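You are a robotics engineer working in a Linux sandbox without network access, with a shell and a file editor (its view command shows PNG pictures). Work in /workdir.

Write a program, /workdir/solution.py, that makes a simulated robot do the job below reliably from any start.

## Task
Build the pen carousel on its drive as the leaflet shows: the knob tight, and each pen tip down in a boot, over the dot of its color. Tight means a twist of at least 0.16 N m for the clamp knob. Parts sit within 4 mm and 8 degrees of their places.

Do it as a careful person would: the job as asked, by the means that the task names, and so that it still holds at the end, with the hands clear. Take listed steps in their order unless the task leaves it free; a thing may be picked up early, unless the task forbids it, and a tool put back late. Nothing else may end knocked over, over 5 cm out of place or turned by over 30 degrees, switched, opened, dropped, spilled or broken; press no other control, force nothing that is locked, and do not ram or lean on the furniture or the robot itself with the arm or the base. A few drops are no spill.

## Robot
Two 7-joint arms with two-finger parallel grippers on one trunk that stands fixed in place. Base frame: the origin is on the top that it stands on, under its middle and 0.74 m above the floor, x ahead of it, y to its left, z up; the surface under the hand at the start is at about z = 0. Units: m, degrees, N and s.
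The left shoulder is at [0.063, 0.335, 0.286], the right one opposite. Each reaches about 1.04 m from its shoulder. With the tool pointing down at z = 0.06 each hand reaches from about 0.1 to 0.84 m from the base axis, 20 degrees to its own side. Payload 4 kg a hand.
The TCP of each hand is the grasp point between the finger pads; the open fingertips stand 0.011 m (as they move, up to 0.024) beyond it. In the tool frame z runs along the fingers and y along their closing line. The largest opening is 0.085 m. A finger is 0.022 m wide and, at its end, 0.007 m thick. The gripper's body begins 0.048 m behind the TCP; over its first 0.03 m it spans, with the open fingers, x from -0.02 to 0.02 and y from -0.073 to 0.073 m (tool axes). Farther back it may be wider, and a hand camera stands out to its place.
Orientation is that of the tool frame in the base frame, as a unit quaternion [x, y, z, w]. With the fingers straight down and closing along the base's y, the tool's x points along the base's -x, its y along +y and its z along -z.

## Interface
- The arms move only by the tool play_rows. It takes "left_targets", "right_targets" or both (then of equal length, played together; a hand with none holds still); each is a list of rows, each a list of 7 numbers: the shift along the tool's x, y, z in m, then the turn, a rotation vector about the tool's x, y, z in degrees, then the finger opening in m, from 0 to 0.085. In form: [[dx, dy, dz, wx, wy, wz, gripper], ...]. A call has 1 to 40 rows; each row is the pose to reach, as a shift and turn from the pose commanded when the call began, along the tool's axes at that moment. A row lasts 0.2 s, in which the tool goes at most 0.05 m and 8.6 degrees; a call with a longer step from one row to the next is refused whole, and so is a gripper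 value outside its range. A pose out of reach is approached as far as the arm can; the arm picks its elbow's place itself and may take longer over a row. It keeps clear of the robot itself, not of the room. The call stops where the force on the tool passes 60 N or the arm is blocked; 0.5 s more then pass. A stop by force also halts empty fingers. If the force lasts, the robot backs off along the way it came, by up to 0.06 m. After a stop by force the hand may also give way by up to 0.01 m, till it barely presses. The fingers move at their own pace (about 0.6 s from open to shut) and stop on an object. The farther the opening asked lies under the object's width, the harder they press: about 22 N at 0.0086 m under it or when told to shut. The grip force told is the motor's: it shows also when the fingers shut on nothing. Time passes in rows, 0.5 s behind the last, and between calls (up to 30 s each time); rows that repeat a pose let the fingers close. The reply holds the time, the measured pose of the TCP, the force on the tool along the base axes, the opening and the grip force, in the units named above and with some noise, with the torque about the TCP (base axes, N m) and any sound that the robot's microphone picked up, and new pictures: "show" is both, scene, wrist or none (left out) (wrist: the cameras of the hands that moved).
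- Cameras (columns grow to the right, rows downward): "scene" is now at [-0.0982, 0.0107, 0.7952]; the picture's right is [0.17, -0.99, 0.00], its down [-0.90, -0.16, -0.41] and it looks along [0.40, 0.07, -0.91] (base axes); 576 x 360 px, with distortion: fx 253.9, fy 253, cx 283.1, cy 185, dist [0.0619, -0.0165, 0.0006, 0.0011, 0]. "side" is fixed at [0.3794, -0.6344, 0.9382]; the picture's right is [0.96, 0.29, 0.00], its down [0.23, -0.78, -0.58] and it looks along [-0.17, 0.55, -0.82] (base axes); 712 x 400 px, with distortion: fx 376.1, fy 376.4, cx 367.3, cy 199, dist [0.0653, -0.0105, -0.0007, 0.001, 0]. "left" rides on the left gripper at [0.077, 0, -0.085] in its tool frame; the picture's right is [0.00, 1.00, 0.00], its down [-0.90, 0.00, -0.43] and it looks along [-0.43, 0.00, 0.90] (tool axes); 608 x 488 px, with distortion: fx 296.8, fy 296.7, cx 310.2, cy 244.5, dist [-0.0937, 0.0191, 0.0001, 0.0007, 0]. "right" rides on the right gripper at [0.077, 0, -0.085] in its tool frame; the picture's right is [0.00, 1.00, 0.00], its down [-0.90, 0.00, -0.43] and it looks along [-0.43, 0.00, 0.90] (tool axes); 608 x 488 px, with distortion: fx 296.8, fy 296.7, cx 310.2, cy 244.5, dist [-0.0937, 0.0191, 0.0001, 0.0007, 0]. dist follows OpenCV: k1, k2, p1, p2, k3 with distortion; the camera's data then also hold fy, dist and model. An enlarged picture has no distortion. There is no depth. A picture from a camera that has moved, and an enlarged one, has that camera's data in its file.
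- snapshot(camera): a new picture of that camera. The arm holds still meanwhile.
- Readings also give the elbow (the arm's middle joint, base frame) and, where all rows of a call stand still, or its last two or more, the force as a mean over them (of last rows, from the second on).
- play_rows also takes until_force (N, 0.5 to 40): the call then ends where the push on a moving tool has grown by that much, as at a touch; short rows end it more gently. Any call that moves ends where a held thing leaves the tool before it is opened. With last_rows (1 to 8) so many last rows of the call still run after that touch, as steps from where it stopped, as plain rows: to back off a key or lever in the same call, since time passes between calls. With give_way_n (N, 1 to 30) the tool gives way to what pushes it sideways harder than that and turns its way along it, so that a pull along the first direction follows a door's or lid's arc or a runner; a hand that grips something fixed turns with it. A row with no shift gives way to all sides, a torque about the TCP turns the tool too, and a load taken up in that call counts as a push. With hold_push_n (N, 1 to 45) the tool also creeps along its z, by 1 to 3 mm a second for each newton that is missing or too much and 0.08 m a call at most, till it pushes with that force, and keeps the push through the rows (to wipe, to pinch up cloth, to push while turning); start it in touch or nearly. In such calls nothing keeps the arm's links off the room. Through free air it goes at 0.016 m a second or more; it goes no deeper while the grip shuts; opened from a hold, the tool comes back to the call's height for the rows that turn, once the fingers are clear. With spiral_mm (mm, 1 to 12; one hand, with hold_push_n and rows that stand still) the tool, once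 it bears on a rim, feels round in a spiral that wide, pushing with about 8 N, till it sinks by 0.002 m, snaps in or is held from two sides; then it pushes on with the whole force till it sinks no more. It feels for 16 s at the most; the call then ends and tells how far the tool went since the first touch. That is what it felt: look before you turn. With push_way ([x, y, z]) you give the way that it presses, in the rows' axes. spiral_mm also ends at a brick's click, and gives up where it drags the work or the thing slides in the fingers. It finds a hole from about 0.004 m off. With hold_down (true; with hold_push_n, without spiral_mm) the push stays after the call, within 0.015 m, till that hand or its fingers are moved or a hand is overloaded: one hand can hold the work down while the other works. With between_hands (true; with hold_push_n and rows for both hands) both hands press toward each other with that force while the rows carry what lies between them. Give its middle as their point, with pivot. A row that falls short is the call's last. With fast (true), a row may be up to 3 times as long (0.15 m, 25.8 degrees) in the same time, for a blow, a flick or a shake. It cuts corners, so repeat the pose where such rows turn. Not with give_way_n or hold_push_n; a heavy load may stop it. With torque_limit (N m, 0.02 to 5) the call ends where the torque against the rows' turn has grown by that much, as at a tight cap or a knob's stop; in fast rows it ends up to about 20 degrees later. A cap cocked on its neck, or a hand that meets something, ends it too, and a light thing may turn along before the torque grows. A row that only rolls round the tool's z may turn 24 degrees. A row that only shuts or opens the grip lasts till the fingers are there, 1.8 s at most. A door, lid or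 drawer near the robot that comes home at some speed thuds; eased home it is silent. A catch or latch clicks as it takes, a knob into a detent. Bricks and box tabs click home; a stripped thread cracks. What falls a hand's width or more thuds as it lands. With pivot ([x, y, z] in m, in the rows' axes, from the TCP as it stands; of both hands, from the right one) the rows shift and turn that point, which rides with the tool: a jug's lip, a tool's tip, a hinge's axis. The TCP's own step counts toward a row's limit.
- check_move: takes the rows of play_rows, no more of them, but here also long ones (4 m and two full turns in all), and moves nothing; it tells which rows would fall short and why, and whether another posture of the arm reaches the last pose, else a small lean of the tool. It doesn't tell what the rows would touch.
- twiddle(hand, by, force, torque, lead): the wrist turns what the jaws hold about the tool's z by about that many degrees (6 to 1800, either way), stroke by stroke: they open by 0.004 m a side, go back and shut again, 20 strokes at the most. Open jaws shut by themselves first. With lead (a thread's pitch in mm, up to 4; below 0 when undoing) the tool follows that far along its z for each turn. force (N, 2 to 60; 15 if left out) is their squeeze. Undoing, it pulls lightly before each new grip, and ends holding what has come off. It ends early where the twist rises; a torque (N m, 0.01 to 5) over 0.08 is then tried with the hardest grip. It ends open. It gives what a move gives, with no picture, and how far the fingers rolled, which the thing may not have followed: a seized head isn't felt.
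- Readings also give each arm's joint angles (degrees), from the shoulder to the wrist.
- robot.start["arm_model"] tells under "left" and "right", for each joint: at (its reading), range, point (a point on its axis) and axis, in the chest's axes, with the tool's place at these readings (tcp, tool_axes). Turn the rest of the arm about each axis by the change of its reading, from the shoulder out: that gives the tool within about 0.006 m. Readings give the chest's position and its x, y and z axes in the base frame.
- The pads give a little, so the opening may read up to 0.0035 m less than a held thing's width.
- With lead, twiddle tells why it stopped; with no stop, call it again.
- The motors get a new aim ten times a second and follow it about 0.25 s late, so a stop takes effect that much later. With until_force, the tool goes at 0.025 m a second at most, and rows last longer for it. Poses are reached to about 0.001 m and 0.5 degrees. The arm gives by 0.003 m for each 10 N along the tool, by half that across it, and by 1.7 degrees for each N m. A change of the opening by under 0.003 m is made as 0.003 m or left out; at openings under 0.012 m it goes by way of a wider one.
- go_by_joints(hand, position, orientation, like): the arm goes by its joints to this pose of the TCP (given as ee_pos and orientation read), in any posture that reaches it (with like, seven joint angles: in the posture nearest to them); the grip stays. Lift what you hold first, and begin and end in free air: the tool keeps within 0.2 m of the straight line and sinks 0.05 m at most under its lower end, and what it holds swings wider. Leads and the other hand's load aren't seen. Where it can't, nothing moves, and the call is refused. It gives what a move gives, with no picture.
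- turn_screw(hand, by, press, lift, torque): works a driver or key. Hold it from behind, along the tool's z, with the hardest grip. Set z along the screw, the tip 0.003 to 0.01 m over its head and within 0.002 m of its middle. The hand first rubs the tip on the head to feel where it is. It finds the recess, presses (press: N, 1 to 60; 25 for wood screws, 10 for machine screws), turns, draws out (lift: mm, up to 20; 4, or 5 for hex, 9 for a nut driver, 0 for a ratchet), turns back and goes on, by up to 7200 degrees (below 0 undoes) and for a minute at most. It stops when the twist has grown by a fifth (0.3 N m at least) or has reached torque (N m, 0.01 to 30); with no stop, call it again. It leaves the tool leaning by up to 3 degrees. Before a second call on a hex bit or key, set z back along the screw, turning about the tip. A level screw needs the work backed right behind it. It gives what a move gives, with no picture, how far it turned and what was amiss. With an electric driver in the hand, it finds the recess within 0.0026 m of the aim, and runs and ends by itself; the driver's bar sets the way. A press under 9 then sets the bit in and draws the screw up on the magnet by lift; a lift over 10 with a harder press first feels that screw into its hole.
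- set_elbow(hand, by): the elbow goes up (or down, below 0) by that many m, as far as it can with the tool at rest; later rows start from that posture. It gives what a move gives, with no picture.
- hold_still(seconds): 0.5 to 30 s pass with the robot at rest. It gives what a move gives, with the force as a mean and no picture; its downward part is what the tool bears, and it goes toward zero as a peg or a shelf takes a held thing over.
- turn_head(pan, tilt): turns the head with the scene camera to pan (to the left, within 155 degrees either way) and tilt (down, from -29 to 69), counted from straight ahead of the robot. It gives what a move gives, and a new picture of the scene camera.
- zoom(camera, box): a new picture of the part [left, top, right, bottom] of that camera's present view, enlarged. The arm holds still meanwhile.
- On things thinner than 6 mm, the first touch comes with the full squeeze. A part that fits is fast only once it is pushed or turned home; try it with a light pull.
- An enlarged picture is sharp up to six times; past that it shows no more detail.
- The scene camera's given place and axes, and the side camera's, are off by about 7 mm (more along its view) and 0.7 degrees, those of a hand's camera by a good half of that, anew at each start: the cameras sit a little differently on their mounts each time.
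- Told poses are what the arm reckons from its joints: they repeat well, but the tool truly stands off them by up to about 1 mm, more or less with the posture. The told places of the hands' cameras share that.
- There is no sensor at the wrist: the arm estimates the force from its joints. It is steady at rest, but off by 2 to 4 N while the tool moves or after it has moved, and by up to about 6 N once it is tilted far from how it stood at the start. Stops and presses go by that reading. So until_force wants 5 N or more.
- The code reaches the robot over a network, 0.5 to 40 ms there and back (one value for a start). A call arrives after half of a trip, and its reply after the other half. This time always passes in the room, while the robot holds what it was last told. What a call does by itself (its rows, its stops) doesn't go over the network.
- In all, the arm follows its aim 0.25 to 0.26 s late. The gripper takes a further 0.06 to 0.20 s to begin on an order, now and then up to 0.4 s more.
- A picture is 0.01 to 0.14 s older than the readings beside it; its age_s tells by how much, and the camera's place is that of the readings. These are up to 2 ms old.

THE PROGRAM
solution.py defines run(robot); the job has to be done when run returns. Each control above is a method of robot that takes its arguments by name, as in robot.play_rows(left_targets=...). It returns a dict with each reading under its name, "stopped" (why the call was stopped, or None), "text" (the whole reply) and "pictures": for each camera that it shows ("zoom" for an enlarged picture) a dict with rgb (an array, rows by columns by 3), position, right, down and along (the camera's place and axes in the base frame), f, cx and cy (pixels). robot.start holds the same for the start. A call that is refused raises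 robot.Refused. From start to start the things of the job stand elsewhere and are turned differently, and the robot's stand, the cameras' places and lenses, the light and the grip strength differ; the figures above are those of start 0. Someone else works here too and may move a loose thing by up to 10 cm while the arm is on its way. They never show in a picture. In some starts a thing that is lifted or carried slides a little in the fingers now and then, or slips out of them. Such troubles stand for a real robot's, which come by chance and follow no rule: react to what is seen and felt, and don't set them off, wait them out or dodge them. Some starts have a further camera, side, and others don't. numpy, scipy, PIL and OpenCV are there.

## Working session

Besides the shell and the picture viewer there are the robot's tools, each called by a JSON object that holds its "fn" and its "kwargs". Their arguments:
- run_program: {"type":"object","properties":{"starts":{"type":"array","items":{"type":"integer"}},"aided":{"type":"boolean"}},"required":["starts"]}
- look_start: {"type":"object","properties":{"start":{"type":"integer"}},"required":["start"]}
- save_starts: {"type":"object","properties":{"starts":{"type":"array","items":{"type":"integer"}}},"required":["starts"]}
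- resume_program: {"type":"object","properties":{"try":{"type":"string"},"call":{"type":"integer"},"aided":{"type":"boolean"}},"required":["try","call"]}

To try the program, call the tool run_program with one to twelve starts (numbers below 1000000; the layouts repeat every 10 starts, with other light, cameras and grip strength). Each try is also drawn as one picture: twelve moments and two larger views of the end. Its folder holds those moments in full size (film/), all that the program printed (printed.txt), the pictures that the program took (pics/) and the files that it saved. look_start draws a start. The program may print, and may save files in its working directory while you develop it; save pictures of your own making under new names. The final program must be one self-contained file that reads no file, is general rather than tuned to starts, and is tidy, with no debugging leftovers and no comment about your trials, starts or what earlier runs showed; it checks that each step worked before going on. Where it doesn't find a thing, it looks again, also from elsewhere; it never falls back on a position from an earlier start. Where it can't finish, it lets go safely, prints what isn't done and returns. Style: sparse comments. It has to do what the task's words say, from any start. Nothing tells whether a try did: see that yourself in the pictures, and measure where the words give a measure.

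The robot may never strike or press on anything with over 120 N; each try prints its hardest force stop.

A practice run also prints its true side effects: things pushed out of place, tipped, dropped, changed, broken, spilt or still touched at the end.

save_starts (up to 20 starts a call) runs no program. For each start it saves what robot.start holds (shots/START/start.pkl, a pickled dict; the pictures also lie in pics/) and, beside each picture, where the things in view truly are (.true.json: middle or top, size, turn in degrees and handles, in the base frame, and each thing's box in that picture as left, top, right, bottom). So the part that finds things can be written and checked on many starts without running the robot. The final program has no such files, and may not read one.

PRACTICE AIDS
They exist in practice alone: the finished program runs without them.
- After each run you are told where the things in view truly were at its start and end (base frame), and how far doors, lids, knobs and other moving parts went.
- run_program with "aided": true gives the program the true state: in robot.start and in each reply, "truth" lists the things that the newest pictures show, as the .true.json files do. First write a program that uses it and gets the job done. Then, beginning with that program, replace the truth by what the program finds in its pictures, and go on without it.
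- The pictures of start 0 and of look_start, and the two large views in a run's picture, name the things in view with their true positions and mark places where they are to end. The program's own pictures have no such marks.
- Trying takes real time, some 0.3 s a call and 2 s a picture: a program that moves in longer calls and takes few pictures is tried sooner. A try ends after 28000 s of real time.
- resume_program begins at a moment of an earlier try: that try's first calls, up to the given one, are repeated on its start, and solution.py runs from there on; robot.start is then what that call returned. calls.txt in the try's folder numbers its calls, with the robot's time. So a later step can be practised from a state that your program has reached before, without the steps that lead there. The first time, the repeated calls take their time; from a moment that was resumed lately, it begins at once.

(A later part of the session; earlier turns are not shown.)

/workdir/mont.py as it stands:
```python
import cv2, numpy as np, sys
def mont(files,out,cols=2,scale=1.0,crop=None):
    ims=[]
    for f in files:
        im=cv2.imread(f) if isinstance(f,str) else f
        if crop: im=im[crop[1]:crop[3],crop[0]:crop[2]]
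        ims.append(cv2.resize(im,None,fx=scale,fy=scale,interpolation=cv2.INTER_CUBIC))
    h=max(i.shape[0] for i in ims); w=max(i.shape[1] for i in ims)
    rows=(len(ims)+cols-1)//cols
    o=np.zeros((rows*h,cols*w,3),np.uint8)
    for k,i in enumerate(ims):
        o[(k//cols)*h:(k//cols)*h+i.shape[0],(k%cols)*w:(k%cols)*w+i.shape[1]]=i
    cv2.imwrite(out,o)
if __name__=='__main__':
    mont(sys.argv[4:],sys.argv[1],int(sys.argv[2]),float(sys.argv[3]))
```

{"fn": "run_program", "kwargs": {"starts": [20,21,23,24,25,27,28,29], "aided": true}}

```text
start 20: the program ran to its end; ended at 708 s after 335 calls; force stops 0; side effects: none; picture: runs/046_start20/film.png
truly, at the start (base frame, m): carousel wheel middle [0.402, 0.28, 0.012], turned -96.0 degrees; rubber boot middle [0.392, -0.106, 0.01], turned -179.0 degrees; rubber boot middle [0.278, 0.223, 0.01], turned 129.0 degrees; rubber boot middle [0.204, 0.172, 0.01], turned 59.0 degrees; rubber boot middle [0.088, 0.145, 0.01], turned 167.0 degrees; rubber boot middle [0.504, -0.044, 0.01], turned -12.0 degrees; rubber boot middle [0.363, 0.143, 0.01], turned -75.0 degrees; rubber boot middle [0.26, 0.283, 0.01], turned -19.0 degrees; rubber boot middle [0.205, 0.334, 0.01], turned 7.0 degrees; spacer sleeve middle [0.408, -0.165, 0.009], turned -179.0 degrees; pen guide middle [0.502, -0.292, 0.01], turned 74.0 degrees; black plotter pen middle [0.303, -0.112, 0.007], turned -82.0 degrees; red plotter pen middle [0.095, -0.148, 0.008], turned 164.0 degrees; green plotter pen middle [0.293, -0.089, 0.007], turned -123.0 degrees; blue plotter pen middle [0.215, 0.068, 0.008], turned 151.0 degrees; purple plotter pen middle [0.141, 0.033, 0.008], turned 95.0 degrees
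truly, at the end (base frame, m): carousel wheel middle [0.402, 0.28, 0.012], turned -96.0 degrees; rubber boot middle [0.392, -0.106, 0.01], turned -179.0 degrees; rubber boot middle [0.278, 0.223, 0.01], turned 129.0 degrees; rubber boot middle [0.204, 0.172, 0.01], turned 59.0 degrees; rubber boot middle [0.088, 0.145, 0.01], turned 167.0 degrees; rubber boot middle [0.504, -0.044, 0.01], turned -12.0 degrees; rubber boot middle [0.363, 0.143, 0.01], turned -75.0 degrees; rubber boot middle [0.26, 0.283, 0.01], turned -19.0 degrees; rubber boot middle [0.205, 0.334, 0.01], turned 7.0 degrees; spacer sleeve middle [0.48, 0.152, 0.009], turned -179.0 degrees; pen guide middle [0.502, -0.292, 0.01], turned 74.0 degrees; black plotter pen middle [0.303, -0.112, 0.007], turned -82.0 degrees; red plotter pen middle [0.353, -0.141, 0.008], turned -56.0 degrees; green plotter pen middle [0.293, -0.089, 0.007], turned -123.0 degrees; blue plotter pen middle [0.446, 0.444, 0.007], turned 177.0 degrees; purple plotter pen middle [0.155, -0.182, 0.008], turned -120.0 degrees
114 END 2 nib 15 ok 1 d
154 END 5 nib 8 ok 0 
258 END 1 cap 9 noplan d
334 END 0 cap 10 ok 2 dg

start 21: the program ran to its end; ended at 580 s after 293 calls; force stops 0; side effects: none; picture: runs/046_start21/film.png
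truly, at the start (base frame, m): carousel wheel middle [0.416, 0.243, 0.012], turned -17.0 degrees; rubber boot middle [0.169, 0.156, 0.01], turned -105.0 degrees; rubber boot middle [0.112, 0.211, 0.01], turned -127.0 degrees; rubber boot middle [0.383, 0.049, 0.01], turned 162.0 degrees; rubber boot middle [0.209, 0.309, 0.01], turned 144.0 degrees; rubber boot middle [0.281, -0.126, 0.01], turned 162.0 degrees; rubber boot middle [0.358, 0.393, 0.01], turned 50.0 degrees; rubber boot middle [0.244, 0.217, 0.01], turned 157.0 degrees; rubber boot middle [0.111, 0.066, 0.01], turned -14.0 degrees; spacer sleeve middle [0.411, 0.005, 0.009], turned -43.0 degrees; pen guide middle [0.238, -0.403, 0.01], turned 131.0 degrees; black plotter pen middle [0.155, -0.094, 0.008], turned 88.0 degrees; red plotter pen middle [0.319, -0.243, 0.008], turned -88.0 degrees; green plotter pen middle [0.012, -0.219, 0.008], turned 154.0 degrees; blue plotter pen middle [0.401, -0.041, 0.008], turned -98.0 degrees; purple plotter pen middle [0.289, -0.188, 0.008], turned -59.0 degrees
truly, at the end (base frame, m): carousel wheel middle [0.416, 0.243, 0.012], turned -17.0 degrees; rubber boot middle [0.169, 0.156, 0.01], turned -105.0 degrees; rubber boot middle [0.112, 0.211, 0.01], turned -127.0 degrees; rubber boot middle [0.383, 0.049, 0.01], turned 162.0 degrees; rubber boot middle [0.209, 0.309, 0.01], turned 144.0 degrees; rubber boot middle [0.281, -0.126, 0.01], turned 162.0 degrees; rubber boot middle [0.358, 0.393, 0.01], turned 50.0 degrees; rubber boot middle [0.244, 0.217, 0.01], turned 157.0 degrees; rubber boot middle [0.111, 0.066, 0.01], turned -14.0 degrees; spacer sleeve middle [0.411, 0.005, 0.009], turned -43.0 degrees; pen guide middle [0.45, -0.419, 0.01],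 turned 90.0 degrees; black plotter pen middle [0.274, 0.482, 0.008], turned -61.0 degrees; red plotter pen middle [0.278, -0.29, 0.008], turned 141.0 degrees; green plotter pen middle [0.012, -0.219, 0.008], turned 154.0 degrees; blue plotter pen middle [0.305, -0.447, 0.008], turned -62.0 degrees; purple plotter pen middle [0.363, -0.202, 0.008], turned -62.0 degrees
88 END 5 nib 10 ok 0 
144 END 7 nib 11 ok 1 g
220 END 1 cap 13 ok 2 dg

start 23: the program ran to its end; ended at 679 s after 323 calls; force stops 0; side effects: none; picture: runs/046_start23/film.png
truly, at the start (base frame, m): carousel wheel middle [0.405, 0.199, 0.012], turned 120.0 degrees; rubber boot middle [0.205, -0.071, 0.01], turned -69.0 degrees; rubber boot middle [0.301, 0.347, 0.01], turned 62.0 degrees; rubber boot middle [0.361, 0.085, 0.01], turned -155.0 degrees; rubber boot middle [0.199, 0.152, 0.01], turned 98.0 degrees; rubber boot middle [0.177, 0.023, 0.01], turned 50.0 degrees; rubber boot middle [0.522, -0.124, 0.01], turned 162.0 degrees; rubber boot middle [0.406, 0.086, 0.01], turned 79.0 degrees; rubber boot middle [0.175, -0.034, 0.01], turned 33.0 degrees; spacer sleeve middle [0.17, -0.339, 0.009], turned -120.0 degrees; pen guide middle [0.464, -0.334, 0.01], turned 136.0 degrees; black plotter pen middle [0.475, -0.042, 0.008], turned 96.0 degrees; red plotter pen middle [0.358, -0.173, 0.008], turned -1.0 degrees; green plotter pen middle [0.322, -0.387, 0.008], turned 129.0 degrees; blue plotter pen middle [0.134, -0.126, 0.008], turned 174.0 degrees; purple plotter pen middle [0.21, -0.416, 0.008], turned 90.0 degrees
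truly, at the end (base frame, m): carousel wheel middle [0.405, 0.199, 0.012], turned 120.0 degrees; rubber boot middle [0.205, -0.071, 0.01], turned -69.0 degrees; rubber boot middle [0.301, 0.347, 0.01], turned 62.0 degrees; rubber boot middle [0.361, 0.085, 0.01], turned -155.0 degrees; rubber boot middle [0.199, 0.152, 0.01], turned 98.0 degrees; rubber boot middle [0.177, 0.023, 0.01], turned 50.0 degrees; rubber boot middle [0.522, -0.124, 0.01], turned 162.0 degrees; rubber boot middle [0.406, 0.086, 0.01], turned 79.0 degrees; rubber boot middle [0.175, -0.034, 0.01], turned 33.0 degrees; spacer sleeve middle [0.453, 0.36, 0.009], turned -15.0 degrees; pen guide middle [0.464, -0.334, 0.01], turned 136.0 degrees; black plotter pen middle [0.475, -0.042, 0.008], turned 96.0 degrees; red plotter pen middle [0.353, -0.244, 0.007], turned -95.0 degrees; green plotter pen middle [0.322, -0.387, 0.008], turned 129.0 degrees; blue plotter pen middle [0.427, -0.476, 0.007], turned -65.0 degrees; purple plotter pen middle [0.204, -0.293, 0.008], turned 90.0 degrees
120 END 0 nib 15 ok 1 d
182 END 1 nib 9 ok 1 d
247 END 5 nib 16 ok 1 d
322 END 7 cap 8 ok 2 dg

start 24: the program ran to its end; ended at 724 s after 338 calls; force stops 0; side effects: none; picture: runs/046_start24/film.png
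truly, at the start (base frame, m): carousel wheel middle [0.352, 0.257, 0.012], turned 7.0 degrees; rubber boot middle [0.402, 0.028, 0.01], turned -6.0 degrees; rubber boot middle [0.142, 0.118, 0.01], turned -35.0 degrees; rubber boot middle [0.408, 0.118, 0.01], turned 2.0 degrees; rubber boot middle [0.183, -0.086, 0.01], turned -161.0 degrees; rubber boot middle [0.374, -0.215, 0.01], turned -140.0 degrees; rubber boot middle [0.338, 0.091, 0.01], turned 144.0 degrees; rubber boot middle [0.265, 0.092, 0.01], turned -130.0 degrees; rubber boot middle [0.339, 0.139, 0.01], turned 11.0 degrees; spacer sleeve middle [0.496, -0.04, 0.009], turned 176.0 degrees; pen guide middle [0.374, -0.329, 0.01], turned 172.0 degrees; black plotter pen middle [0.487, -0.227, 0.008], turned -127.0 degrees; red plotter pen middle [0.209, -0.213, 0.008], turned 120.0 degrees; green plotter pen middle [0.154, -0.302, 0.008], turned 94.0 degrees; blue plotter pen middle [0.133, -0.015, 0.008], turned 148.0 degrees; purple plotter pen middle [0.33, -0.42, 0.008], turned 87.0 degrees
truly, at the end (base frame, m): carousel wheel middle [0.352, 0.257, 0.012], turned 7.0 degrees; rubber boot middle [0.402, 0.028, 0.01], turned -6.0 degrees; rubber boot middle [0.142, 0.118, 0.01], turned -35.0 degrees; rubber boot middle [0.408, 0.118, 0.01], turned 2.0 degrees; rubber boot middle [0.183, -0.086, 0.01], turned -161.0 degrees; rubber boot middle [0.374, -0.215, 0.01], turned -140.0 degrees; rubber boot middle [0.338, 0.091, 0.01], turned 144.0 degrees; rubber boot middle [0.265, 0.092, 0.01], turned -130.0 degrees; rubber boot middle [0.339, 0.139, 0.01], turned 11.0 degrees; spacer sleeve middle [0.496, -0.04, 0.009], turned 176.0 degrees; pen guide middle [0.51, -0.421, 0.01], turned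 135.0 degrees; black plotter pen middle [0.487, -0.227, 0.008], turned -127.0 degrees; red plotter pen middle [0.144, -0.176, 0.008], turned 90.0 degrees; green plotter pen middle [0.154, -0.302, 0.008], turned 94.0 degrees; blue plotter pen middle [0.156, -0.007, 0.007], turned -149.0 degrees; purple plotter pen middle [0.302, -0.284, 0.008], turned -60.0 degrees
140 END 1 nib 12 ok 2 dg
212 END 0 nib 8 ok 1 
290 END 7 nib 10 ok 2 dg
337 END 3 cap 8 noplan

start 25: the program ran to its end; ended at 757 s after 356 calls; force stops 0; side effects: none; picture: runs/046_start25/film.png
truly, at the start (base frame, m): carousel wheel middle [0.341, 0.339, 0.012], turned -149.0 degrees; rubber boot middle [0.452, 0.002, 0.01], turned 173.0 degrees; rubber boot middle [0.459, 0.09, 0.01], turned 163.0 degrees; rubber boot middle [0.168, 0.005, 0.01], turned -9.0 degrees; rubber boot middle [0.386, 0.098, 0.01], turned 28.0 degrees; rubber boot middle [0.292, 0.111, 0.01], turned 165.0 degrees; rubber boot middle [0.522, -0.039, 0.01], turned 159.0 degrees; rubber boot middle [0.435, -0.039, 0.01], turned 3.0 degrees; rubber boot middle [0.149, 0.223, 0.01], turned 70.0 degrees; spacer sleeve middle [0.199, -0.166, 0.009], turned 119.0 degrees; pen guide middle [0.403, -0.289, 0.01], turned -28.0 degrees; black plotter pen middle [0.391, -0.174, 0.008], turned 132.0 degrees; red plotter pen middle [0.209, -0.317, 0.008], turned 8.0 degrees; green plotter pen middle [0.122, -0.02, 0.008], turned -15.0 degrees; blue plotter pen middle [0.134, -0.231, 0.008], turned -35.0 degrees; purple plotter pen middle [0.43, -0.43, 0.008], turned -147.0 degrees
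truly, at the end (base frame, m): carousel wheel middle [0.341, 0.339, 0.012], turned -149.0 degrees; rubber boot middle [0.452, 0.002, 0.01], turned 173.0 degrees; rubber boot middle [0.459, 0.09, 0.01], turned 163.0 degrees; rubber boot middle [0.168, 0.005, 0.01], turned -9.0 degrees; rubber boot middle [0.386, 0.098, 0.01], turned 28.0 degrees; rubber boot middle [0.292, 0.111, 0.01], turned 165.0 degrees; rubber boot middle [0.522, -0.039, 0.01], turned 159.0 degrees; rubber boot middle [0.435, -0.039, 0.01], turned 3.0 degrees; rubber boot middle [0.149, 0.223, 0.01], turned 70.0 degrees; spacer sleeve middle [0.45, 0.211, 0.009], turned 149.0 degrees; pen guide middle [0.51, -0.359, 0.01], turned -30.0 degrees; black plotter pen middle [0.473, -0.123, 0.008], turned 150.0 degrees; red plotter pen middle [0.144, -0.119, 0.008], turned 90.0 degrees; green plotter pen middle [0.122, -0.02, 0.008], turned -15.0 degrees; blue plotter pen middle [0.307, -0.477, 0.008], turned -29.0 degrees; purple plotter pen middle [0.425, -0.484, 0.008], turned -120.0 degrees
184 END 0 nib 11 ok 2 dg
265 END 5 nib 10 ok 2 dg
315 END 3 cap 13 ok 1 n

start 27: the program ran to its end; ended at 844 s after 384 calls; force stops 0; side effects: none; picture: runs/046_start27/film.png
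truly, at the start (base frame, m): carousel wheel middle [0.399, 0.086, 0.012], turned -165.0 degrees; rubber boot middle [0.253, 0.246, 0.01], turned 8.0 degrees; rubber boot middle [0.475, -0.06, 0.01], turned -89.0 degrees; rubber boot middle [0.235, 0.048, 0.01], turned 130.0 degrees; rubber boot middle [0.127, 0.039, 0.01], turned -14.0 degrees; rubber boot middle [0.415, -0.202, 0.01], turned 59.0 degrees; rubber boot middle [0.446, -0.022, 0.01], turned 20.0 degrees; rubber boot middle [0.305, 0.194, 0.01], turned -176.0 degrees; rubber boot middle [0.439, 0.222, 0.01], turned 179.0 degrees; spacer sleeve middle [0.345, -0.203, 0.009], turned 18.0 degrees; pen guide middle [0.348, -0.295, 0.01], turned 179.0 degrees; black plotter pen middle [0.379, -0.068, 0.008], turned 50.0 degrees; red plotter pen middle [0.135, -0.159, 0.008], turned 90.0 degrees; green plotter pen middle [0.124, -0.046, 0.008], turned 124.0 degrees; blue plotter pen middle [0.018, -0.103, 0.008], turned -58.0 degrees; purple plotter pen middle [0.184, -0.422, 0.007], turned 90.0 degrees
truly, at the end (base frame, m): carousel wheel middle [0.399, 0.086, 0.012], turned -165.0 degrees; rubber boot middle [0.253, 0.246, 0.01], turned 8.0 degrees; rubber boot middle [0.475, -0.06, 0.01], turned -89.0 degrees; rubber boot middle [0.235, 0.048, 0.01], turned 130.0 degrees; rubber boot middle [0.127, 0.039, 0.01], turned -14.0 degrees; rubber boot middle [0.415, -0.202, 0.01], turned 59.0 degrees; rubber boot middle [0.446, -0.022, 0.01], turned 20.0 degrees; rubber boot middle [0.305, 0.194, 0.01], turned -176.0 degrees; rubber boot middle [0.439, 0.222, 0.01], turned 179.0 degrees; spacer sleeve middle [0.449, -0.48, 0.009], turned -12.0 degrees; pen guide middle [0.18, 0.15, 0.01], turned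 -49.0 degrees; black plotter pen middle [0.124, -0.321, 0.007], turned 150.0 degrees; red plotter pen middle [0.387, -0.324, 0.008], turned 30.0 degrees; green plotter pen middle [0.456, 0.334, 0.008], turned -30.0 degrees; blue plotter pen middle [0.018, -0.103, 0.008], turned -58.0 degrees; purple plotter pen middle [0.184, -0.422, 0.007], turned 90.0 degrees
141 END 5 cap 12 ok 2 dg
281 END 3 nib 12 unseen dg
381 END 4 cap 12 ok 2 dg

start 28: the program ran to its end; ended at 698 s after 316 calls; force stops 0; side effects: none; picture: runs/046_start28/film.png
truly, at the start (base frame, m): carousel wheel middle [0.392, 0.195, 0.012], turned 167.0 degrees; rubber boot middle [0.25, 0.142, 0.01], turned -14.0 degrees; rubber boot middle [0.287, 0.295, 0.01], turned -151.0 degrees; rubber boot middle [0.151, 0.227, 0.01], turned 110.0 degrees; rubber boot middle [0.092, 0.125, 0.01], turned -53.0 degrees; rubber boot middle [0.182, -0.047, 0.01], turned 15.0 degrees; rubber boot middle [0.547, 0.161, 0.01], turned 64.0 degrees; rubber boot middle [0.395, 0.049, 0.01], turned 84.0 degrees; rubber boot middle [0.297, 0.074, 0.01], turned 3.0 degrees; spacer sleeve middle [0.525, 0.068, 0.009], turned -142.0 degrees; pen guide middle [0.404, -0.296, 0.01], turned 5.0 degrees; black plotter pen middle [0.25, -0.436, 0.008], turned 79.0 degrees; red plotter pen middle [0.161, -0.111, 0.008], turned -8.0 degrees; green plotter pen middle [0.421, -0.437, 0.008], turned 157.0 degrees; blue plotter pen middle [0.514, -0.277, 0.008], turned -176.0 degrees; purple plotter pen middle [0.097, -0.215, 0.008], turned 92.0 degrees
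truly, at the end (base frame, m): carousel wheel middle [0.392, 0.195, 0.012], turned 167.0 degrees; rubber boot middle [0.25, 0.142, 0.01], turned -14.0 degrees; rubber boot middle [0.287, 0.295, 0.01], turned -151.0 degrees; rubber boot middle [0.151, 0.227, 0.01], turned 110.0 degrees; rubber boot middle [0.092, 0.125, 0.01], turned -53.0 degrees; rubber boot middle [0.182, -0.047, 0.01], turned 15.0 degrees; rubber boot middle [0.547, 0.161, 0.01], turned 64.0 degrees; rubber boot middle [0.395, 0.049, 0.01], turned 84.0 degrees; rubber boot middle [0.297, 0.074, 0.01], turned 3.0 degrees; spacer sleeve middle [0.525, 0.068, 0.009], turned -142.0 degrees; pen guide middle [0.508, -0.479, 0.01], turned -30.0 degrees; black plotter pen middle [0.25, -0.436, 0.008], turned 79.0 degrees; red plotter pen middle [0.139, -0.181, 0.008], turned 89.0 degrees; green plotter pen middle [0.431, -0.384, 0.008], turned -17.0 degrees; blue plotter pen middle [0.132, -0.323, 0.007], turned -58.0 degrees; purple plotter pen middle [0.226, -0.371, 0.007], turned 152.0 degrees
142 END 3 nib 11 unseen 
226 END 7 nib 14 ok 1 d
262 END 0 nib 12 noplan 
315 END 5 nib 15 ok 1 g

start 29: the program ran to its end; ended at 776 s after 366 calls; force stops 0; side effects: none; picture: runs/046_start29/film.png
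truly, at the start (base frame, m): carousel wheel middle [0.466, 0.274, 0.012], turned -86.0 degrees; rubber boot middle [0.253, 0.186, 0.01], turned -47.0 degrees; rubber boot middle [0.433, 0.078, 0.01], turned -55.0 degrees; rubber boot middle [0.353, 0.104, 0.01], turned 38.0 degrees; rubber boot middle [0.295, 0.3, 0.01], turned 9.0 degrees; rubber boot middle [0.287, -0.126, 0.01], turned 14.0 degrees; rubber boot middle [0.358, -0.177, 0.01], turned -98.0 degrees; rubber boot middle [0.213, 0.114, 0.01], turned -35.0 degrees; rubber boot middle [0.201, 0.016, 0.01], turned 41.0 degrees; spacer sleeve middle [0.42, 0.157, 0.009], turned -129.0 degrees; pen guide middle [0.452, -0.418, 0.01], turned -63.0 degrees; black plotter pen middle [0.212, -0.374, 0.008], turned -74.0 degrees; red plotter pen middle [0.374, -0.124, 0.008], turned 52.0 degrees; green plotter pen middle [0.409, -0.073, 0.008], turned 154.0 degrees; blue plotter pen middle [0.481, -0.131, 0.008], turned -21.0 degrees; purple plotter pen middle [0.136, -0.219, 0.008], turned -90.0 degrees
truly, at the end (base frame, m): carousel wheel middle [0.466, 0.274, 0.012], turned -86.0 degrees; rubber boot middle [0.253, 0.186, 0.01], turned -47.0 degrees; rubber boot middle [0.433, 0.078, 0.01], turned -55.0 degrees; rubber boot middle [0.353, 0.104, 0.01], turned 38.0 degrees; rubber boot middle [0.295, 0.3, 0.01], turned 9.0 degrees; rubber boot middle [0.287, -0.126, 0.01], turned 14.0 degrees; rubber boot middle [0.491, -0.126, 0.01], turned -156.0 degrees; rubber boot middle [0.213, 0.114, 0.01], turned -35.0 degrees; rubber boot middle [0.201, 0.016, 0.01], turned 41.0 degrees; spacer sleeve middle [0.42, 0.157, 0.009], turned -129.0 degrees; pen guide middle [0.452, -0.418, 0.01], turned -63.0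 degrees; black plotter pen middle [0.212, -0.374, 0.008], turned -74.0 degrees; red plotter pen middle [0.312, -0.234, 0.007], turned -44.0 degrees; green plotter pen middle [0.409, -0.073, 0.008], turned 154.0 degrees; blue plotter pen middle [0.196, -0.235, 0.007], turned 88.0 degrees; purple plotter pen middle [0.296, -0.475, 0.007], turned 32.0 degrees
101 END 7 nib 14 ok 1 d
178 END 0 cap 14 ok 2 dg
261 END 1 cap 10 ok 2 dg
363 END 5 nib 16 fail g
```

```bash
cd /workdir && cat tr.sh; ls runs/046_start27; sed -n '/TRIAL 3 nib/,/END 3/p' runs/046_start27/trace.txt | cut -c1-170 | grep '##' | head -50; echo ------; sed -n '/TRIAL 5 nib/,/END 5/p' runs/046_start29/trace.txt | grep '##' | cut -c1-170 | head -60
```

```text
#!/bin/bash
# tr.sh RUN from to : trace lines of these calls
awk -v a=$2 -v b=$3 '/^[0-9]+ /{n=$1} n>=a && n<=b' runs/$1/trace.txt | sed -e 's/; the commanded pose is now the measured one//' -e "s/{'until_force': 10}/UF/" -e 's/  */ /g' | cut -c1-${4:-230}
calls.txt
film
film.png
log.pkl
pics
printed.txt
solution.py
trace.txt
## TRIAL 3 nib 12 [ 0.2501 -0.3487  0.0082] 147
## hunt pen 3 [ 0.2767 -0.3647  0.01  ] 3
##    locate pen [ 0.2552 -0.3483  0.0107] [-0.74  0.65  0.15] support 0.55 colour 0.36 open 0.06
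##    sticking [ 0.2734 -0.3565] -67 154 0.38;
##    track pen [-3.8089  5.2731 -0.    ] 0.28 0.37  
##    colour [1, 7, 6, 0, 2, 4, 5, 3] [0.16 0.31 0.01 0.2  0.19 0.25 0.2  0.44]
## draw 3 right cost 9.8 [ 0.2734 -0.3565  0.0082] -67 54 31 [ 0.2838 -0.3578  0.0228] -8
##    caught 0.0056 29.7 None
## hunt pen 3 [ 0.288  -0.3254  0.0082] 3
##    locate pen [ 0.2872 -0.3253  0.0087] [-0.99  0.04  0.13] support 0.90 colour 0.87 open -0.06
##    track pen [0.1435 0.1505 0.    ] 0.94 0.94  
##    colour [1, 7, 6, 0, 2, 4, 5, 3] [0.16 0.31 0.01 0.2  0.19 0.25 0.2  0.25]
## take pen 3 right cost 0.1 [ 0.2873 -0.3251  0.0087] 0.012 0.024 -20
## lay [ 0.33   -0.48    0.0089] cost 0.3
## trouble stopped (right hand): the held thing left the tool; the commanded pose is now the measured one
## hunt pen 3 [ 0.1015 -0.7058  0.01  ] 3
##    locate pen [ 0.1629 -0.7705  0.1105] [ 0.58 -0.81  0.05] support 0.15 colour 0.35 open 0.90
## hunt pen 3 [-0.0008 -0.7049  0.01  ] 3
##    locate pen [-0.0527 -0.746   0.1103] [ 0.22 -0.32  0.92] support 0.42 colour 0.31 open -1.06
## hunt pen 3 [ 0.2724 -0.3591  0.008 ] 3
##    locate pen [ 0.264  -0.3494  0.023 ] [ 0.16  0.98 -0.13] support 0.41 colour 0.35 open 0.03
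##    sticking [ 0.2727 -0.3528] 95 48 0.31;
## hunt pen 3 [ 0.2724 -0.2791  0.008 ] 3
##    locate pen [ 0.2628 -0.3338  0.0221] [-0.02 -0.98  0.18] support 0.47 colour 0.35 open 0.11
##    sticking [ 0.265  -0.3221] 104 12 0.28;
## hunt pen 3 [ 0.178  -0.3591  0.008 ] 3
##    locate pen [ 0.2633 -0.3345  0.0525] [-0.93 -0.35  0.11] support 0.30 colour 0.36 open 0.08
##    sticking [ 0.2105 -0.4152] -159 3 0.67;
## hunt pen 3 [ 0.178  -0.2791  0.008 ] 3
##    locate pen [ 0.2621 -0.2625  0.0628] [ 0.42  0.14 -0.9 ] support 0.35 colour 0.36 open 1.24
##    sticking [ 0.2353 -0.2298] 90 7 0.42;
## END 3 nib 12 unseen dg
------
## TRIAL 5 nib 16 [ 0.3065 -0.2384  0.0082] -136
## hunt pen 5 [ 0.3352 -0.1851  0.01  ] 3
##    locate pen [ 0.3343 -0.1836  0.0141] [ 0.71 -0.31 -0.64] support 0.38 colour 0.68 open 0.85
##    sticking [ 0.326  -0.1908] 37 225 0.41;
##    track pen [ 1.0887  0.596  -0.    ] 0.44 0.44  
## trouble the red pen isn't where it was
## hunt pen 5 [ 0.3354 -0.1859  0.01  ] 3
##    locate pen [ 0.3375 -0.1837  0.0164] [ 0.55 -0.31 -0.78] support 0.48 colour 0.66 open 1.26
##    sticking [ 0.3258 -0.1898] 28 221 0.38;
##    track pen [ 1.3797 -3.4044 -0.    ] 0.47 0.53  
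##    colour [2, 3, 4, 6, 7, 0, 1, 5] [0.14 0.1  0.04 0.03 0.07 0.1  0.39 1.07]
##    track boot [-4.7238 -4.754   0.    ] 0.10 0.16  open -0.65
##    track pen [ 3.3823  5.6142 -0.    ] 0.37 0.45 flipped 
## trouble the red pen isn't where it was
## hunt pen 5 [ 0.3356 -0.1856  0.01  ] 3
##    locate pen [ 0.3366 -0.1833  0.0168] [ 0.56 -0.35 -0.75] support 0.45 colour 0.67 open 1.18
##    sticking [ 0.3258 -0.1902] 34 220 0.41;
##    track pen [-5.9997 -1.4811  0.    ] 0.41 0.41  
## trouble the red pen isn't where it was
## hunt pen 5 [ 0.3352 -0.1859  0.01  ] 3
##    locate pen [ 0.3371 -0.1835  0.017 ] [ 0.4  -0.3  -0.86] support 0.46 colour 0.65 open 0.66
##    sticking [ 0.3257 -0.1905] 37 226 0.39;
##    track pen [ 1.4361  0.6547 -0.    ] 0.48 0.48  
## trouble the red pen isn't where it was
## hunt pen 5 [ 0.3355 -0.1857  0.01  ] 3
##    locate pen [ 0.3374 -0.1838  0.0161] [-0.22 -0.6  -0.77] support 0.46 colour 0.69 open 1.26
##    sticking [ 0.3257 -0.1885] 27 220 0.39;
##    track pen [-1.8756 -2.1051 -0.    ] 0.51 0.63  
##    colour [2, 3, 4, 6, 7, 0, 1, 5] [0.14 0.1  0.04 0.03 0.07 0.1  0.39 0.6 ]
##    track boot [-4.4021 -5.1129  0.    ] 0.13 0.15  open -0.67
##    track pen [1.1193 1.5326 0.    ] 0.64 0.64  
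##    colour [2, 3, 4, 6, 7, 0, 1, 5] [0.14 0.1  0.04 0.03 0.07 0.1  0.39 0.47]
##    track boot [-4.7471 -5.3538  0.    ] 0.10 0.14  open -0.67
## take pen 5 right cost 0.5 [ 0.3249 -0.1891  0.0082] 0.012 0.024 0
## lay [ 0.48   -0.12    0.0123] cost 0.5
##    track pen [ 5.1562  0.2619 -0.    ] 0.23 0.29  
##    track pen [ 4.8576 -1.1285 -0.    ] 0.34 0.39  
## trouble the red pen isn't where it was
## END 5 nib 16 fail g
```

```bash
cd /workdir && sed -n '/TRIAL 3 nib/,/END 3/p' runs/046_start28/trace.txt | grep '##' | cut -c1-170 | head -30; echo -----; sed -n '/TRIAL 0 nib/,/END 0/p' runs/046_start28/trace.txt | grep '##' | cut -c1-170 | head -30; echo ----; sed -n '/TRIAL 1 cap/,/END 1/p' runs/046_start20/trace.txt | grep '##' | cut -c1-170 | head -30; echo; sed -n '/def sticking_out/,/^def /p' src/d_parts.py
```

```text
## TRIAL 3 nib 11 [ 0.305  -0.2989  0.0082] -140
## hunt pen 3 [ 0.305  -0.2989  0.0082] 3
##    locate pen [ 0.3058 -0.3003  0.0119] [-0.74 -0.66  0.11] support 0.87 colour 0.35 open -0.09
##    sticking [ 0.3273 -0.2945] 96 72 0.31;
## hunt pen 3 [ 0.0093 -0.7048  0.01  ] 3
##    locate pen [-0.0563 -0.7784  0.0828] [ 0.31  0.54 -0.79] support 0.75 colour 0.36 open 0.75
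## hunt pen 3 [ 0.3245 -0.2808  0.008 ] 3
##    locate pen [ 0.3045 -0.2989  0.0086] [-0.77 -0.63  0.01] support 0.90 colour 0.36 open 0.17
##    sticking [ 0.3121 -0.3065] -120 36 0.43;
## hunt pen 3 [ 0.3244 -0.3608  0.008 ] 3
##    locate pen [ 0.3018 -0.3026  0.0043] [-0.45 -0.76 -0.47] support 0.96 colour 0.08 open 0.77
##    sticking [ 0.3121 -0.3071] 53 1 0.27;
## hunt pen 3 [ 0.2301 -0.2807  0.008 ] 3
##    locate pen [ 0.2683 -0.1983  0.0865] [ 0.13 -0.96  0.26] support 0.55 colour 0.41 open -0.63
##    sticking [ 0.2835 -0.2294] 93 3 0.46;
## hunt pen 3 [ 0.23   -0.3607  0.008 ] 3
##    locate pen [ 0.2937 -0.3437  0.048 ] [-0.16  0.05  0.99] support 0.33 colour 0.35 open -0.26
##    sticking [ 0.2661 -0.4087] 167 1 0.86;
## END 3 nib 11 unseen 
-----
## TRIAL 0 nib 12 [ 0.248  -0.3389  0.0082] 52
## hunt pen 0 [ 0.231  -0.3661  0.0082] 3
##    locate pen [ 0.2305 -0.3661  0.0081] [0.44 0.89 0.14] support 0.85 colour 0.77 open -0.22
## END 0 nib 12 noplan 
----
## TRIAL 1 cap 9 [ 0.2394 -0.2512  0.0082] -118
## hunt pen 1 [ 0.2254 -0.2712  0.01  ] 3
##    locate pen [ 0.2368 -0.2566  0.0099] [-0.49 -0.87 -0.1 ] support 0.76 colour 0.41 open 0.16
##    sticking [ 0.2362 -0.257 ] -117 70 0.91;
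##    track pen [ 0.2601  0.7417 -0.    ] 0.90 0.9  
##    colour [0, 3, 6, 4, 2, 5, 7, 1] [0.16 0.07 0.01 0.22 0.   0.14 0.04 0.27]
## draw 1 left cost 9.6 [ 0.2364 -0.2562  0.0082] -114 39 37 [ 0.2205 -0.2639  0.024 ] 0
##    caught 0.0 21.2 None
## trouble the orange pen doesn't come out from under the rack
## hunt pen 1 [ 0.2364 -0.2562  0.0082] 3
##    locate pen [ 0.3189 -0.2752  0.099 ] [0.35 0.41 0.84] support 0.61 colour 0.35 open -1.04
##    sticking [ 0.278  -0.3107] 173 3 0.49;
## hunt pen 1 [ 0.229  -0.2621  0.008 ] 3
##    locate pen [ 0.267  -0.3481  0.1018] [ 0.03  0.39 -0.92] support 0.63 colour 0.37 open 1.17
##    sticking [ 0.2439 -0.202 ] 71 5 0.95;
## END 1 cap 9 noplan d

def sticking_out(sights, likeness, pen, rack, spot):
    """A pen of which only an end shows from under the rack near a spot, or None."""
    points, offsets = patch(at_height(spot, pen.radius), 0.06, 0.001), patch(0, 0.036, 0.001)
    signs = [(view.at(cover, points, HIDDEN) < 0) * view.at((like > 0.5) - 0.4 * view.maps.mat + 0.14, points)
             for (view, cover), like in zip(sights, likeness)]
    evidence, guesses = np.mean(signs, 0) * (outside(rack, points) > 0.002), []
    for way in range(0, 360, 8):
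        guess = pen.turned(lying(way), np.zeros(3))
        outline = np.any([outside(prism, offsets) <= 0 for prism in guess.blocks()], 0)
        area = cv2.filter2D(evidence, -1, outline.astype(np.float32)) * (outside(rack, points) < 0.01)
        guesses.append(guess.moved(points[np.unravel_index(area.argmax(), area.shape)], np.eye(3)))
        guesses[-1].score = area.max() / 250
    fits = [refine(sights, guess) for guess in sorted(guesses, key=lambda guess: -guess.score)[:16]]
    best = max(fits, key=lambda fit: fit.support + fit.score)
    print("   sticking", "%s %d %.0f %.2f;" % (best.middle[:2], bearing(best.axes[:, 2]), best.score * 250, best.support))  # DEV
    return best if best.support + best.score > 0.7 and best.score > 0.01 else None


def pick_out(candidates):
```

```bash
cd /workdir && cat g7.py; grep -n 'TRIAL 3\|END 3\|hunt' runs/046_start28/trace.txt | head -20; ./tr.sh 046_start28 95 112 150; ls runs/046_start28/pics | head -80 | tr '\n' ' '; sed -n '/^def locate/,/^def sticking/p' src/d_parts.py
```

```text
# g7.py RUNDIR size cols n... : montage of pics of a final-build run by pic number (or a:b)
import sys,glob,cv2,numpy as np,os,json
from mont import mont
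r='runs/'+sys.argv[1]; S=int(sys.argv[2]); cols=int(sys.argv[3])
fs={int(os.path.basename(f).split('_')[0]):f for f in glob.glob(r+'/pics/*.png')}
sel=[]
for a in sys.argv[4:]:
    if ':' in a: lo,hi=map(int,a.split(':')); sel+=[k for k in sorted(fs) if lo<=k<=hi]
    else: sel.append(int(a))
ims=[]
for k in sel:
    im=cv2.imread(fs[k]); h,w=im.shape[:2]; s=S/max(h,w)
    im=cv2.resize((255*(im/255.)**.75).astype(np.uint8),None,fx=s,fy=s,interpolation=cv2.INTER_AREA); cv2.putText(im,str(k),(3,14),0,.5,(0,255,255),1); ims.append(im)
mont(ims,'v/a.png',cols)
88:## TRIAL 3 nib 11 [ 0.305  -0.2989  0.0082] -140
98:## hunt pen 3 [ 0.305  -0.2989  0.0082] 3
121:## hunt pen 3 [ 0.0093 -0.7048  0.01  ] 3
144:## hunt pen 3 [ 0.3245 -0.2808  0.008 ] 3
153:## hunt pen 3 [ 0.3244 -0.3608  0.008 ] 3
162:## hunt pen 3 [ 0.2301 -0.2807  0.008 ] 3
171:## hunt pen 3 [ 0.23   -0.3607  0.008 ] 3
174:## END 3 nib 11 unseen 
218:## hunt pen 7 [ 0.3102 -0.3549  0.0082] 3
249:## hunt pen 7 [ 0.3111 -0.3557  0.0082] 3
272:## hunt pen 7 [ 0.1285 -0.3267  0.0082] 3
328:## hunt pen 0 [ 0.231  -0.3661  0.0082] 3
372:## hunt pen 5 [ 0.2225 -0.2793  0.01  ] 3
95 zoom r [124, 0, 484, 290] # 31
96 go_b r 203+5.3 [ 0.2968 -0.3398 0.1626] q [-17 6 6 135 -22 45 -61] F [0.2, -1.1, 1.7] w 0.0299 0.1 
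97 go_b r 206+3.7 [ 0.002 -0.6637 0.1645] q [ -47 16 72 133 -42 37 -111] F [0.7, -2.3, 1.0] w 0.0299 0.0 
98 zoom r [200, 113, 425, 294] # 32
99 go_b r 211+5.0 [-0.0225 -0.7316 0.165 ] q [-106 31 3 94 -10 68 -27] F [0.7, -0.3, 0.0] w 0.0299 0.0 
100 zoom r [201, 113, 426, 294] # 33
101 go_b r 217+5.5 [-0. -0.6495 0.167 ] q [ -44 13 75 134 -38 36 -112] F [-1.2, -0.7, -0.9] w 0.0299 0.1 
102 go_b r 226+9.3 [ 0.009 -0.7049 0.1695] q [-96 19 2 111 0 50 58] F [-0.4, -0.2, 1.1] w 0.0299 0.1 
103 zoom r [200, 112, 426, 293] # 34
## hunt pen 3 [ 0.0093 -0.7048 0.01 ] 3
## locate pen [-0.0563 -0.7784 0.0828] [ 0.31 0.54 -0.79] support 0.75 colour 0.36 open 0.75
104 go_b r 229+3.1 [ 0.0076 -0.7045 0.23 ] q [-96 14 2 105 0 61 59] F [0.1, -2.5, 0.2] w 0.0299 0.1 
105 go_b r 232+2.3 [ 0.1841 -0.5766 0.3457] q [-61 -5 2 104 0 81 43] F [-0.7, -2.2, 1.2] w 0.0299 0.0 
106 go_b r 234+2.5 [ 0.3602 -0.4496 0.4 ] q [-39 2 -18 88 1 91 21] F [-2.6, -0.3, -1.1] w 0.0299 0.1 
107 go_b l 235+1.3 [0.4284 0.3186 0.3392] q [ 2 8 0 92 0 80 -2] F [0.3, -1.1, 0.9] w 0.0853 0.0 
108 zoom l [124, 0, 484, 290] # 35
109 go_b l 237+1.6 [0.2872 0.3195 0.34 ] q [ 2 -11 0 110 0 81 -2] F [-0.3, -0.6, 0.7] w 0.0853 0.1 
110 zoom l [124, 0, 484, 290] # 36
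111 go_b l 238+1.4 [0.1676 0.3193 0.3399] q [ 2 -21 -1 117 -1 94 -2] F [0.2, -1.1, -0.7] w 0.0853 0.0 
112 zoom l [124, 0, 484, 290] # 37
000_left.json 000_left.png 000_right.json 000_right.png 000_scene.json 000_scene.png 000_side.json 000_side.png 006_zoom.json 006_zoom.png 008_zoom.json 008_zoom.png 010_zoom.json 010_zoom.png 013_zoom.json 013_zoom.png 015_zoom.json 015_zoom.png 017_zoom.json 017_zoom.png 020_zoom.json 020_zoom.png 023_zoom.json 023_zoom.png 026_zoom.json 026_zoom.png 030_zoom.json 030_zoom.png 032_zoom.json 032_zoom.png 034_zoom.json 034_zoom.png 037_zoom.json 037_zoom.png 039_zoom.json 039_zoom.png 041_zoom.json 041_zoom.png 044_zoom.json 044_zoom.png 046_zoom.json 046_zoom.png 049_zoom.json 049_zoom.png 053_zoom.json 053_zoom.png 070_zoom.json 070_zoom.png 083_zoom.json 083_zoom.png 093_zoom.json 093_zoom.png 096_zoom.json 096_zoom.png 098_zoom.json 098_zoom.png 101_zoom.json 101_zoom.png 103_zoom.json 103_zoom.png 106_zoom.json 106_zoom.png 108_zoom.json 108_zoom.png 110_zoom.json 110_zoom.png 112_zoom.json 112_zoom.png 114_zoom.json 114_zoom.png 117_zoom.json 117_zoom.png 120_zoom.json 120_zoom.png 123_zoom.json 123_zoom.png 127_zoom.json 127_zoom.png 132_zoom.json 132_zoom.png def locate(sights, likeness, part, spot, guesses, housing):
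    """A part near a spot, however it lies, from views of several sides with their maps of its colour; or None."""
    step, bulk = 0.002, 0.4 * part.radius
    grid = patch(at_height(spot, 0), 0.085, step)[:, :, None] + np.arange(-0.01, 0.125, step)[:, None] * UP
    volume = np.mean([np.where(view.at(cover, grid, HIDDEN) > grid[..., 2] + 0.002, UNSURE, view.at(like, grid))
                      for (view, cover), like in zip(sights, likeness)], 0) * (grid[..., 2] >= 0)

    def agreement(points):
        cells = np.round((points - grid[0, 0, 0]) / step).astype(int)
        return volume.ravel()[np.ravel_multi_index(np.moveaxis(cells, -1, 0), volume.shape, "clip")].mean(-1)

    def settled(guess):
        guess = fit_part(sights, guess, np.eye(3), guess.axes.T[:2], reaches=(0.005, 0.003, 0.002))
        guess = turned_to_fit(*sights[0], guess) if part.large else guess
        fit = fit_part(sights, guess, np.eye(3), guess.axes.T[:2 + part.large], reaches=(0.002, 0.001, 0.0007))
        inner = fit.core(0.5) + 0.001 * UP
        fit.score = agreement(fit.core(0.85)) - np.mean((inner[:, 2] < 0) | (clear_of([housing], inner) == 0))
        return fit

    def likelihood(fit):
        return fit.support + 0.7 * fit.score - 0.3 * (fit.large and fit.axes[2, 2] < 0)

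    centres = grid.reshape(-1, 3)[np.argsort(-ndimage.gaussian_filter(volume, bulk / step).ravel())[:750:3]]
    frames = rot("z", 137.508 * np.arange(400)) @ rot("y", np.degrees(np.arccos(np.linspace(1, -1, 400))))
    skin = (part.core(0.85) - part.middle) @ part.axes
    scores = np.array([agreement(centres[:, None] + skin @ frame.T) for frame in frames])
    resting = [np.eye(3)] + [rot("x", 180), *lying(np.arange(0, 360, 30))] * (not part.large)
    guesses = guesses + [part.turned(axes, centres[0]) for axes in resting]
    for _ in range(8 if part.large else 20):
        i, j = np.unravel_index(scores.argmax(), scores.shape)
        guesses.append(part.turned(frames[i], centres[j]))
        near = np.linalg.norm(centres - centres[j], axis=1) < 2.5 * bulk
        scores[np.ix_(frames[:, :, 2] @ frames[i, :, 2] > 0.92, near)] = 0
    best = max(map(settled, guesses), key=likelihood)
    for _ in range(3):
        best = max(best, settled(best), settled(best.upended()), key=likelihood)
    print("   locate", part.kind, best.middle, best.axes[:, 2].round(2), "support %.2f colour %.2f" % (best.support, best.score), "open %.2f" % openness(sights, best))  # DEV
    if best.support < 0.5 or best.score < min(0.58, 1.28 - best.support):
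        return None
    return best.flipped() if wrong_way(sights, best) else best


def sticking_out(sights, likeness, pen, rack, spot):
```

```bash
cd /workdir && python3 g7.py 046_start28 400 4 70 83 93:101 && cp v/a.png v/b.png; grep -n '^[0-9]* zoom' runs/046_start28/trace.txt | sed -n 18,34p | cut -c1-80; ./tr.sh 046_start28 72 96 130
```

```text
40:39 zoom l [146, 40, 473, 302] # 17
44:42 zoom r [183, 123, 443, 331] # 18
60:55 zoom r [218, 154, 409, 307] # 19
75:66 zoom r [228, 224, 399, 361] # 20
86:74 zoom r [240, 309, 388, 428] # 21
91:77 zoom r [124, 0, 484, 290] # 22
93:79 zoom r [199, 113, 425, 294] # 23
95:81 zoom r [200, 113, 425, 294] # 24
97:83 zoom r [201, 113, 426, 294] # 25
102:85 zoom r [124, 0, 484, 290] # 26
104:87 zoom r [124, 0, 484, 290] # 27
106:89 zoom r [124, 0, 484, 290] # 28
108:91 zoom r [124, 0, 484, 290] # 29
110:93 zoom r [124, 0, 484, 290] # 30
112:95 zoom r [124, 0, 484, 290] # 31
115:98 zoom r [200, 113, 425, 294] # 32
117:100 zoom r [201, 113, 426, 294] # 33
72 play r 163+1.1 [ 0.3395 -0.2697 0.0614] q [ 11 25 -1 135 2 20 25] F [0.0, -1.8, 0.3] w 0.0 26.5 (3, [0.0, 0.0, -35.0, 0.0]) 
73 play r 164+1.1 [ 0.4019 -0.2203 0.1119] q [ 17 24 -1 119 1 37 20] F [-3.0, -2.9, 0.8] w 0.0299 0.1 (3, [79.8, -0.0, -50.0, 30.0
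74 zoom r [240, 309, 388, 428] # 21
## track pen [1.2417 0.0875 0. ] 0.76 0.83 
## TRIAL 3 nib 11 [ 0.305 -0.2989 0.0082] -140
75 play r 165+1.3 [ 0.4022 -0.2201 0.1607] q [ 16 18 -2 115 1 46 20] F [-0.8, -1.2, -0.3] w 0.0299 0.1 (3, [-0.0, -0.3, -48.6, 30.
76 go_b r 167+1.9 [ 0.3049 -0.2989 0.2798] q [ 11 -6 4 118 0 69 0] F [-0.5, -1.2, 0.4] w 0.0299 0.1 
77 zoom r [124, 0, 484, 290] # 22
78 go_b r 169+2.2 [ 0.3461 -0.2988 0.1621] q [ 5 20 0 114 -1 61 -4] F [-0.1, -1.4, -0.8] w 0.0299 0.1 
79 zoom r [199, 113, 425, 294] # 23
80 go_b r 173+4.3 [ 0.2845 -0.2634 0.1624] q [ 34 4 -3 137 22 43 66] F [-0.5, -2.0, 1.5] w 0.0299 0.0 
81 zoom r [200, 113, 425, 294] # 24
82 go_b r 181+7.2 [ 0.2983 -0.3395 0.163 ] q [-19 6 2 135 -21 45 -62] F [-0.3, -0.7, 1.9] w 0.0299 0.0 
83 zoom r [201, 113, 426, 294] # 25
## hunt pen 3 [ 0.305 -0.2989 0.0082] 3
## locate pen [ 0.3058 -0.3003 0.0119] [-0.74 -0.66 0.11] support 0.87 colour 0.35 open -0.09
## sticking [ 0.3273 -0.2945] 96 72 0.31;
84 go_b r 187+6.5 [ 0.4299 -0.4201 0.3398] q [-15 10 -1 90 0 80 14] F [-1.9, 0.2, 1.7] w 0.0299 0.0 
85 zoom r [124, 0, 484, 290] # 26
86 go_b r 189+1.6 [ 0.2895 -0.4199 0.3401] q [-19 -9 2 108 0 80 22] F [-1.9, -0.4, 0.4] w 0.0299 0.1 
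87 zoom r [124, 0, 484, 290] # 27
88 go_b r 190+1.3 [ 0.1695 -0.42 0.3397] q [-27 -18 2 115 5 91 28] F [0.6, -1.5, -0.5] w 0.0299 0.0 
89 zoom r [124, 0, 484, 290] # 28
90 go_b r 194+4.5 [ 0.1701 -0.1497 0.34 ] q [ 45 -9 -2 109 -8 86 -46] F [-3.1, -2.2, 0.9] w 0.0299 0.0 
91 zoom r [124, 0, 484, 290] # 29
92 go_b r 196+1.2 [ 0.2903 -0.1503 0.3403] q [ 40 -2 2 102 0 80 -38] F [-1.2, -1.8, 1.5] w 0.0299 0.1 
93 zoom r [124, 0, 484, 290] # 30
94 go_b r 197+1.7 [ 0.4307 -0.1501 0.34 ] q [ 26 14 0 84 0 82 -26] F [-0.9, -0.1, 2.1] w 0.0299 0.0 
95 zoom r [124, 0, 484, 290] # 31
96 go_b r 203+5.3 [ 0.2968 -0.3398 0.1626] q [-17 6 6 135 -22 45 -61] F [0.2, -1.1, 1.7] w 0.0299 0.1 
```

```bash
cd /workdir && ls runs/046_start28/pics/*.png | sed -n 22,32p; python3 - <<'E'
import glob,cv2,numpy as np
from mont import mont
fs=sorted(glob.glob('runs/046_start28/pics/*_zoom.png'))
ims=[]
for k in range(20,26):
    im=cv2.imread(fs[k]); h,w=im.shape[:2]; s=450/max(h,w)
    ims.append(cv2.resize((255*(im/255.)**.75).astype(np.uint8),None,fx=s,fy=s,interpolation=cv2.INTER_AREA))
mont(ims,'v/a.png',3)
E
```

```text
runs/046_start28/pics/049_zoom.png
runs/046_start28/pics/053_zoom.png
runs/046_start28/pics/070_zoom.png
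runs/046_start28/pics/083_zoom.png
runs/046_start28/pics/093_zoom.png
runs/046_start28/pics/096_zoom.png
runs/046_start28/pics/098_zoom.png
runs/046_start28/pics/101_zoom.png
runs/046_start28/pics/103_zoom.png
runs/046_start28/pics/106_zoom.png
runs/046_start28/pics/108_zoom.png
```

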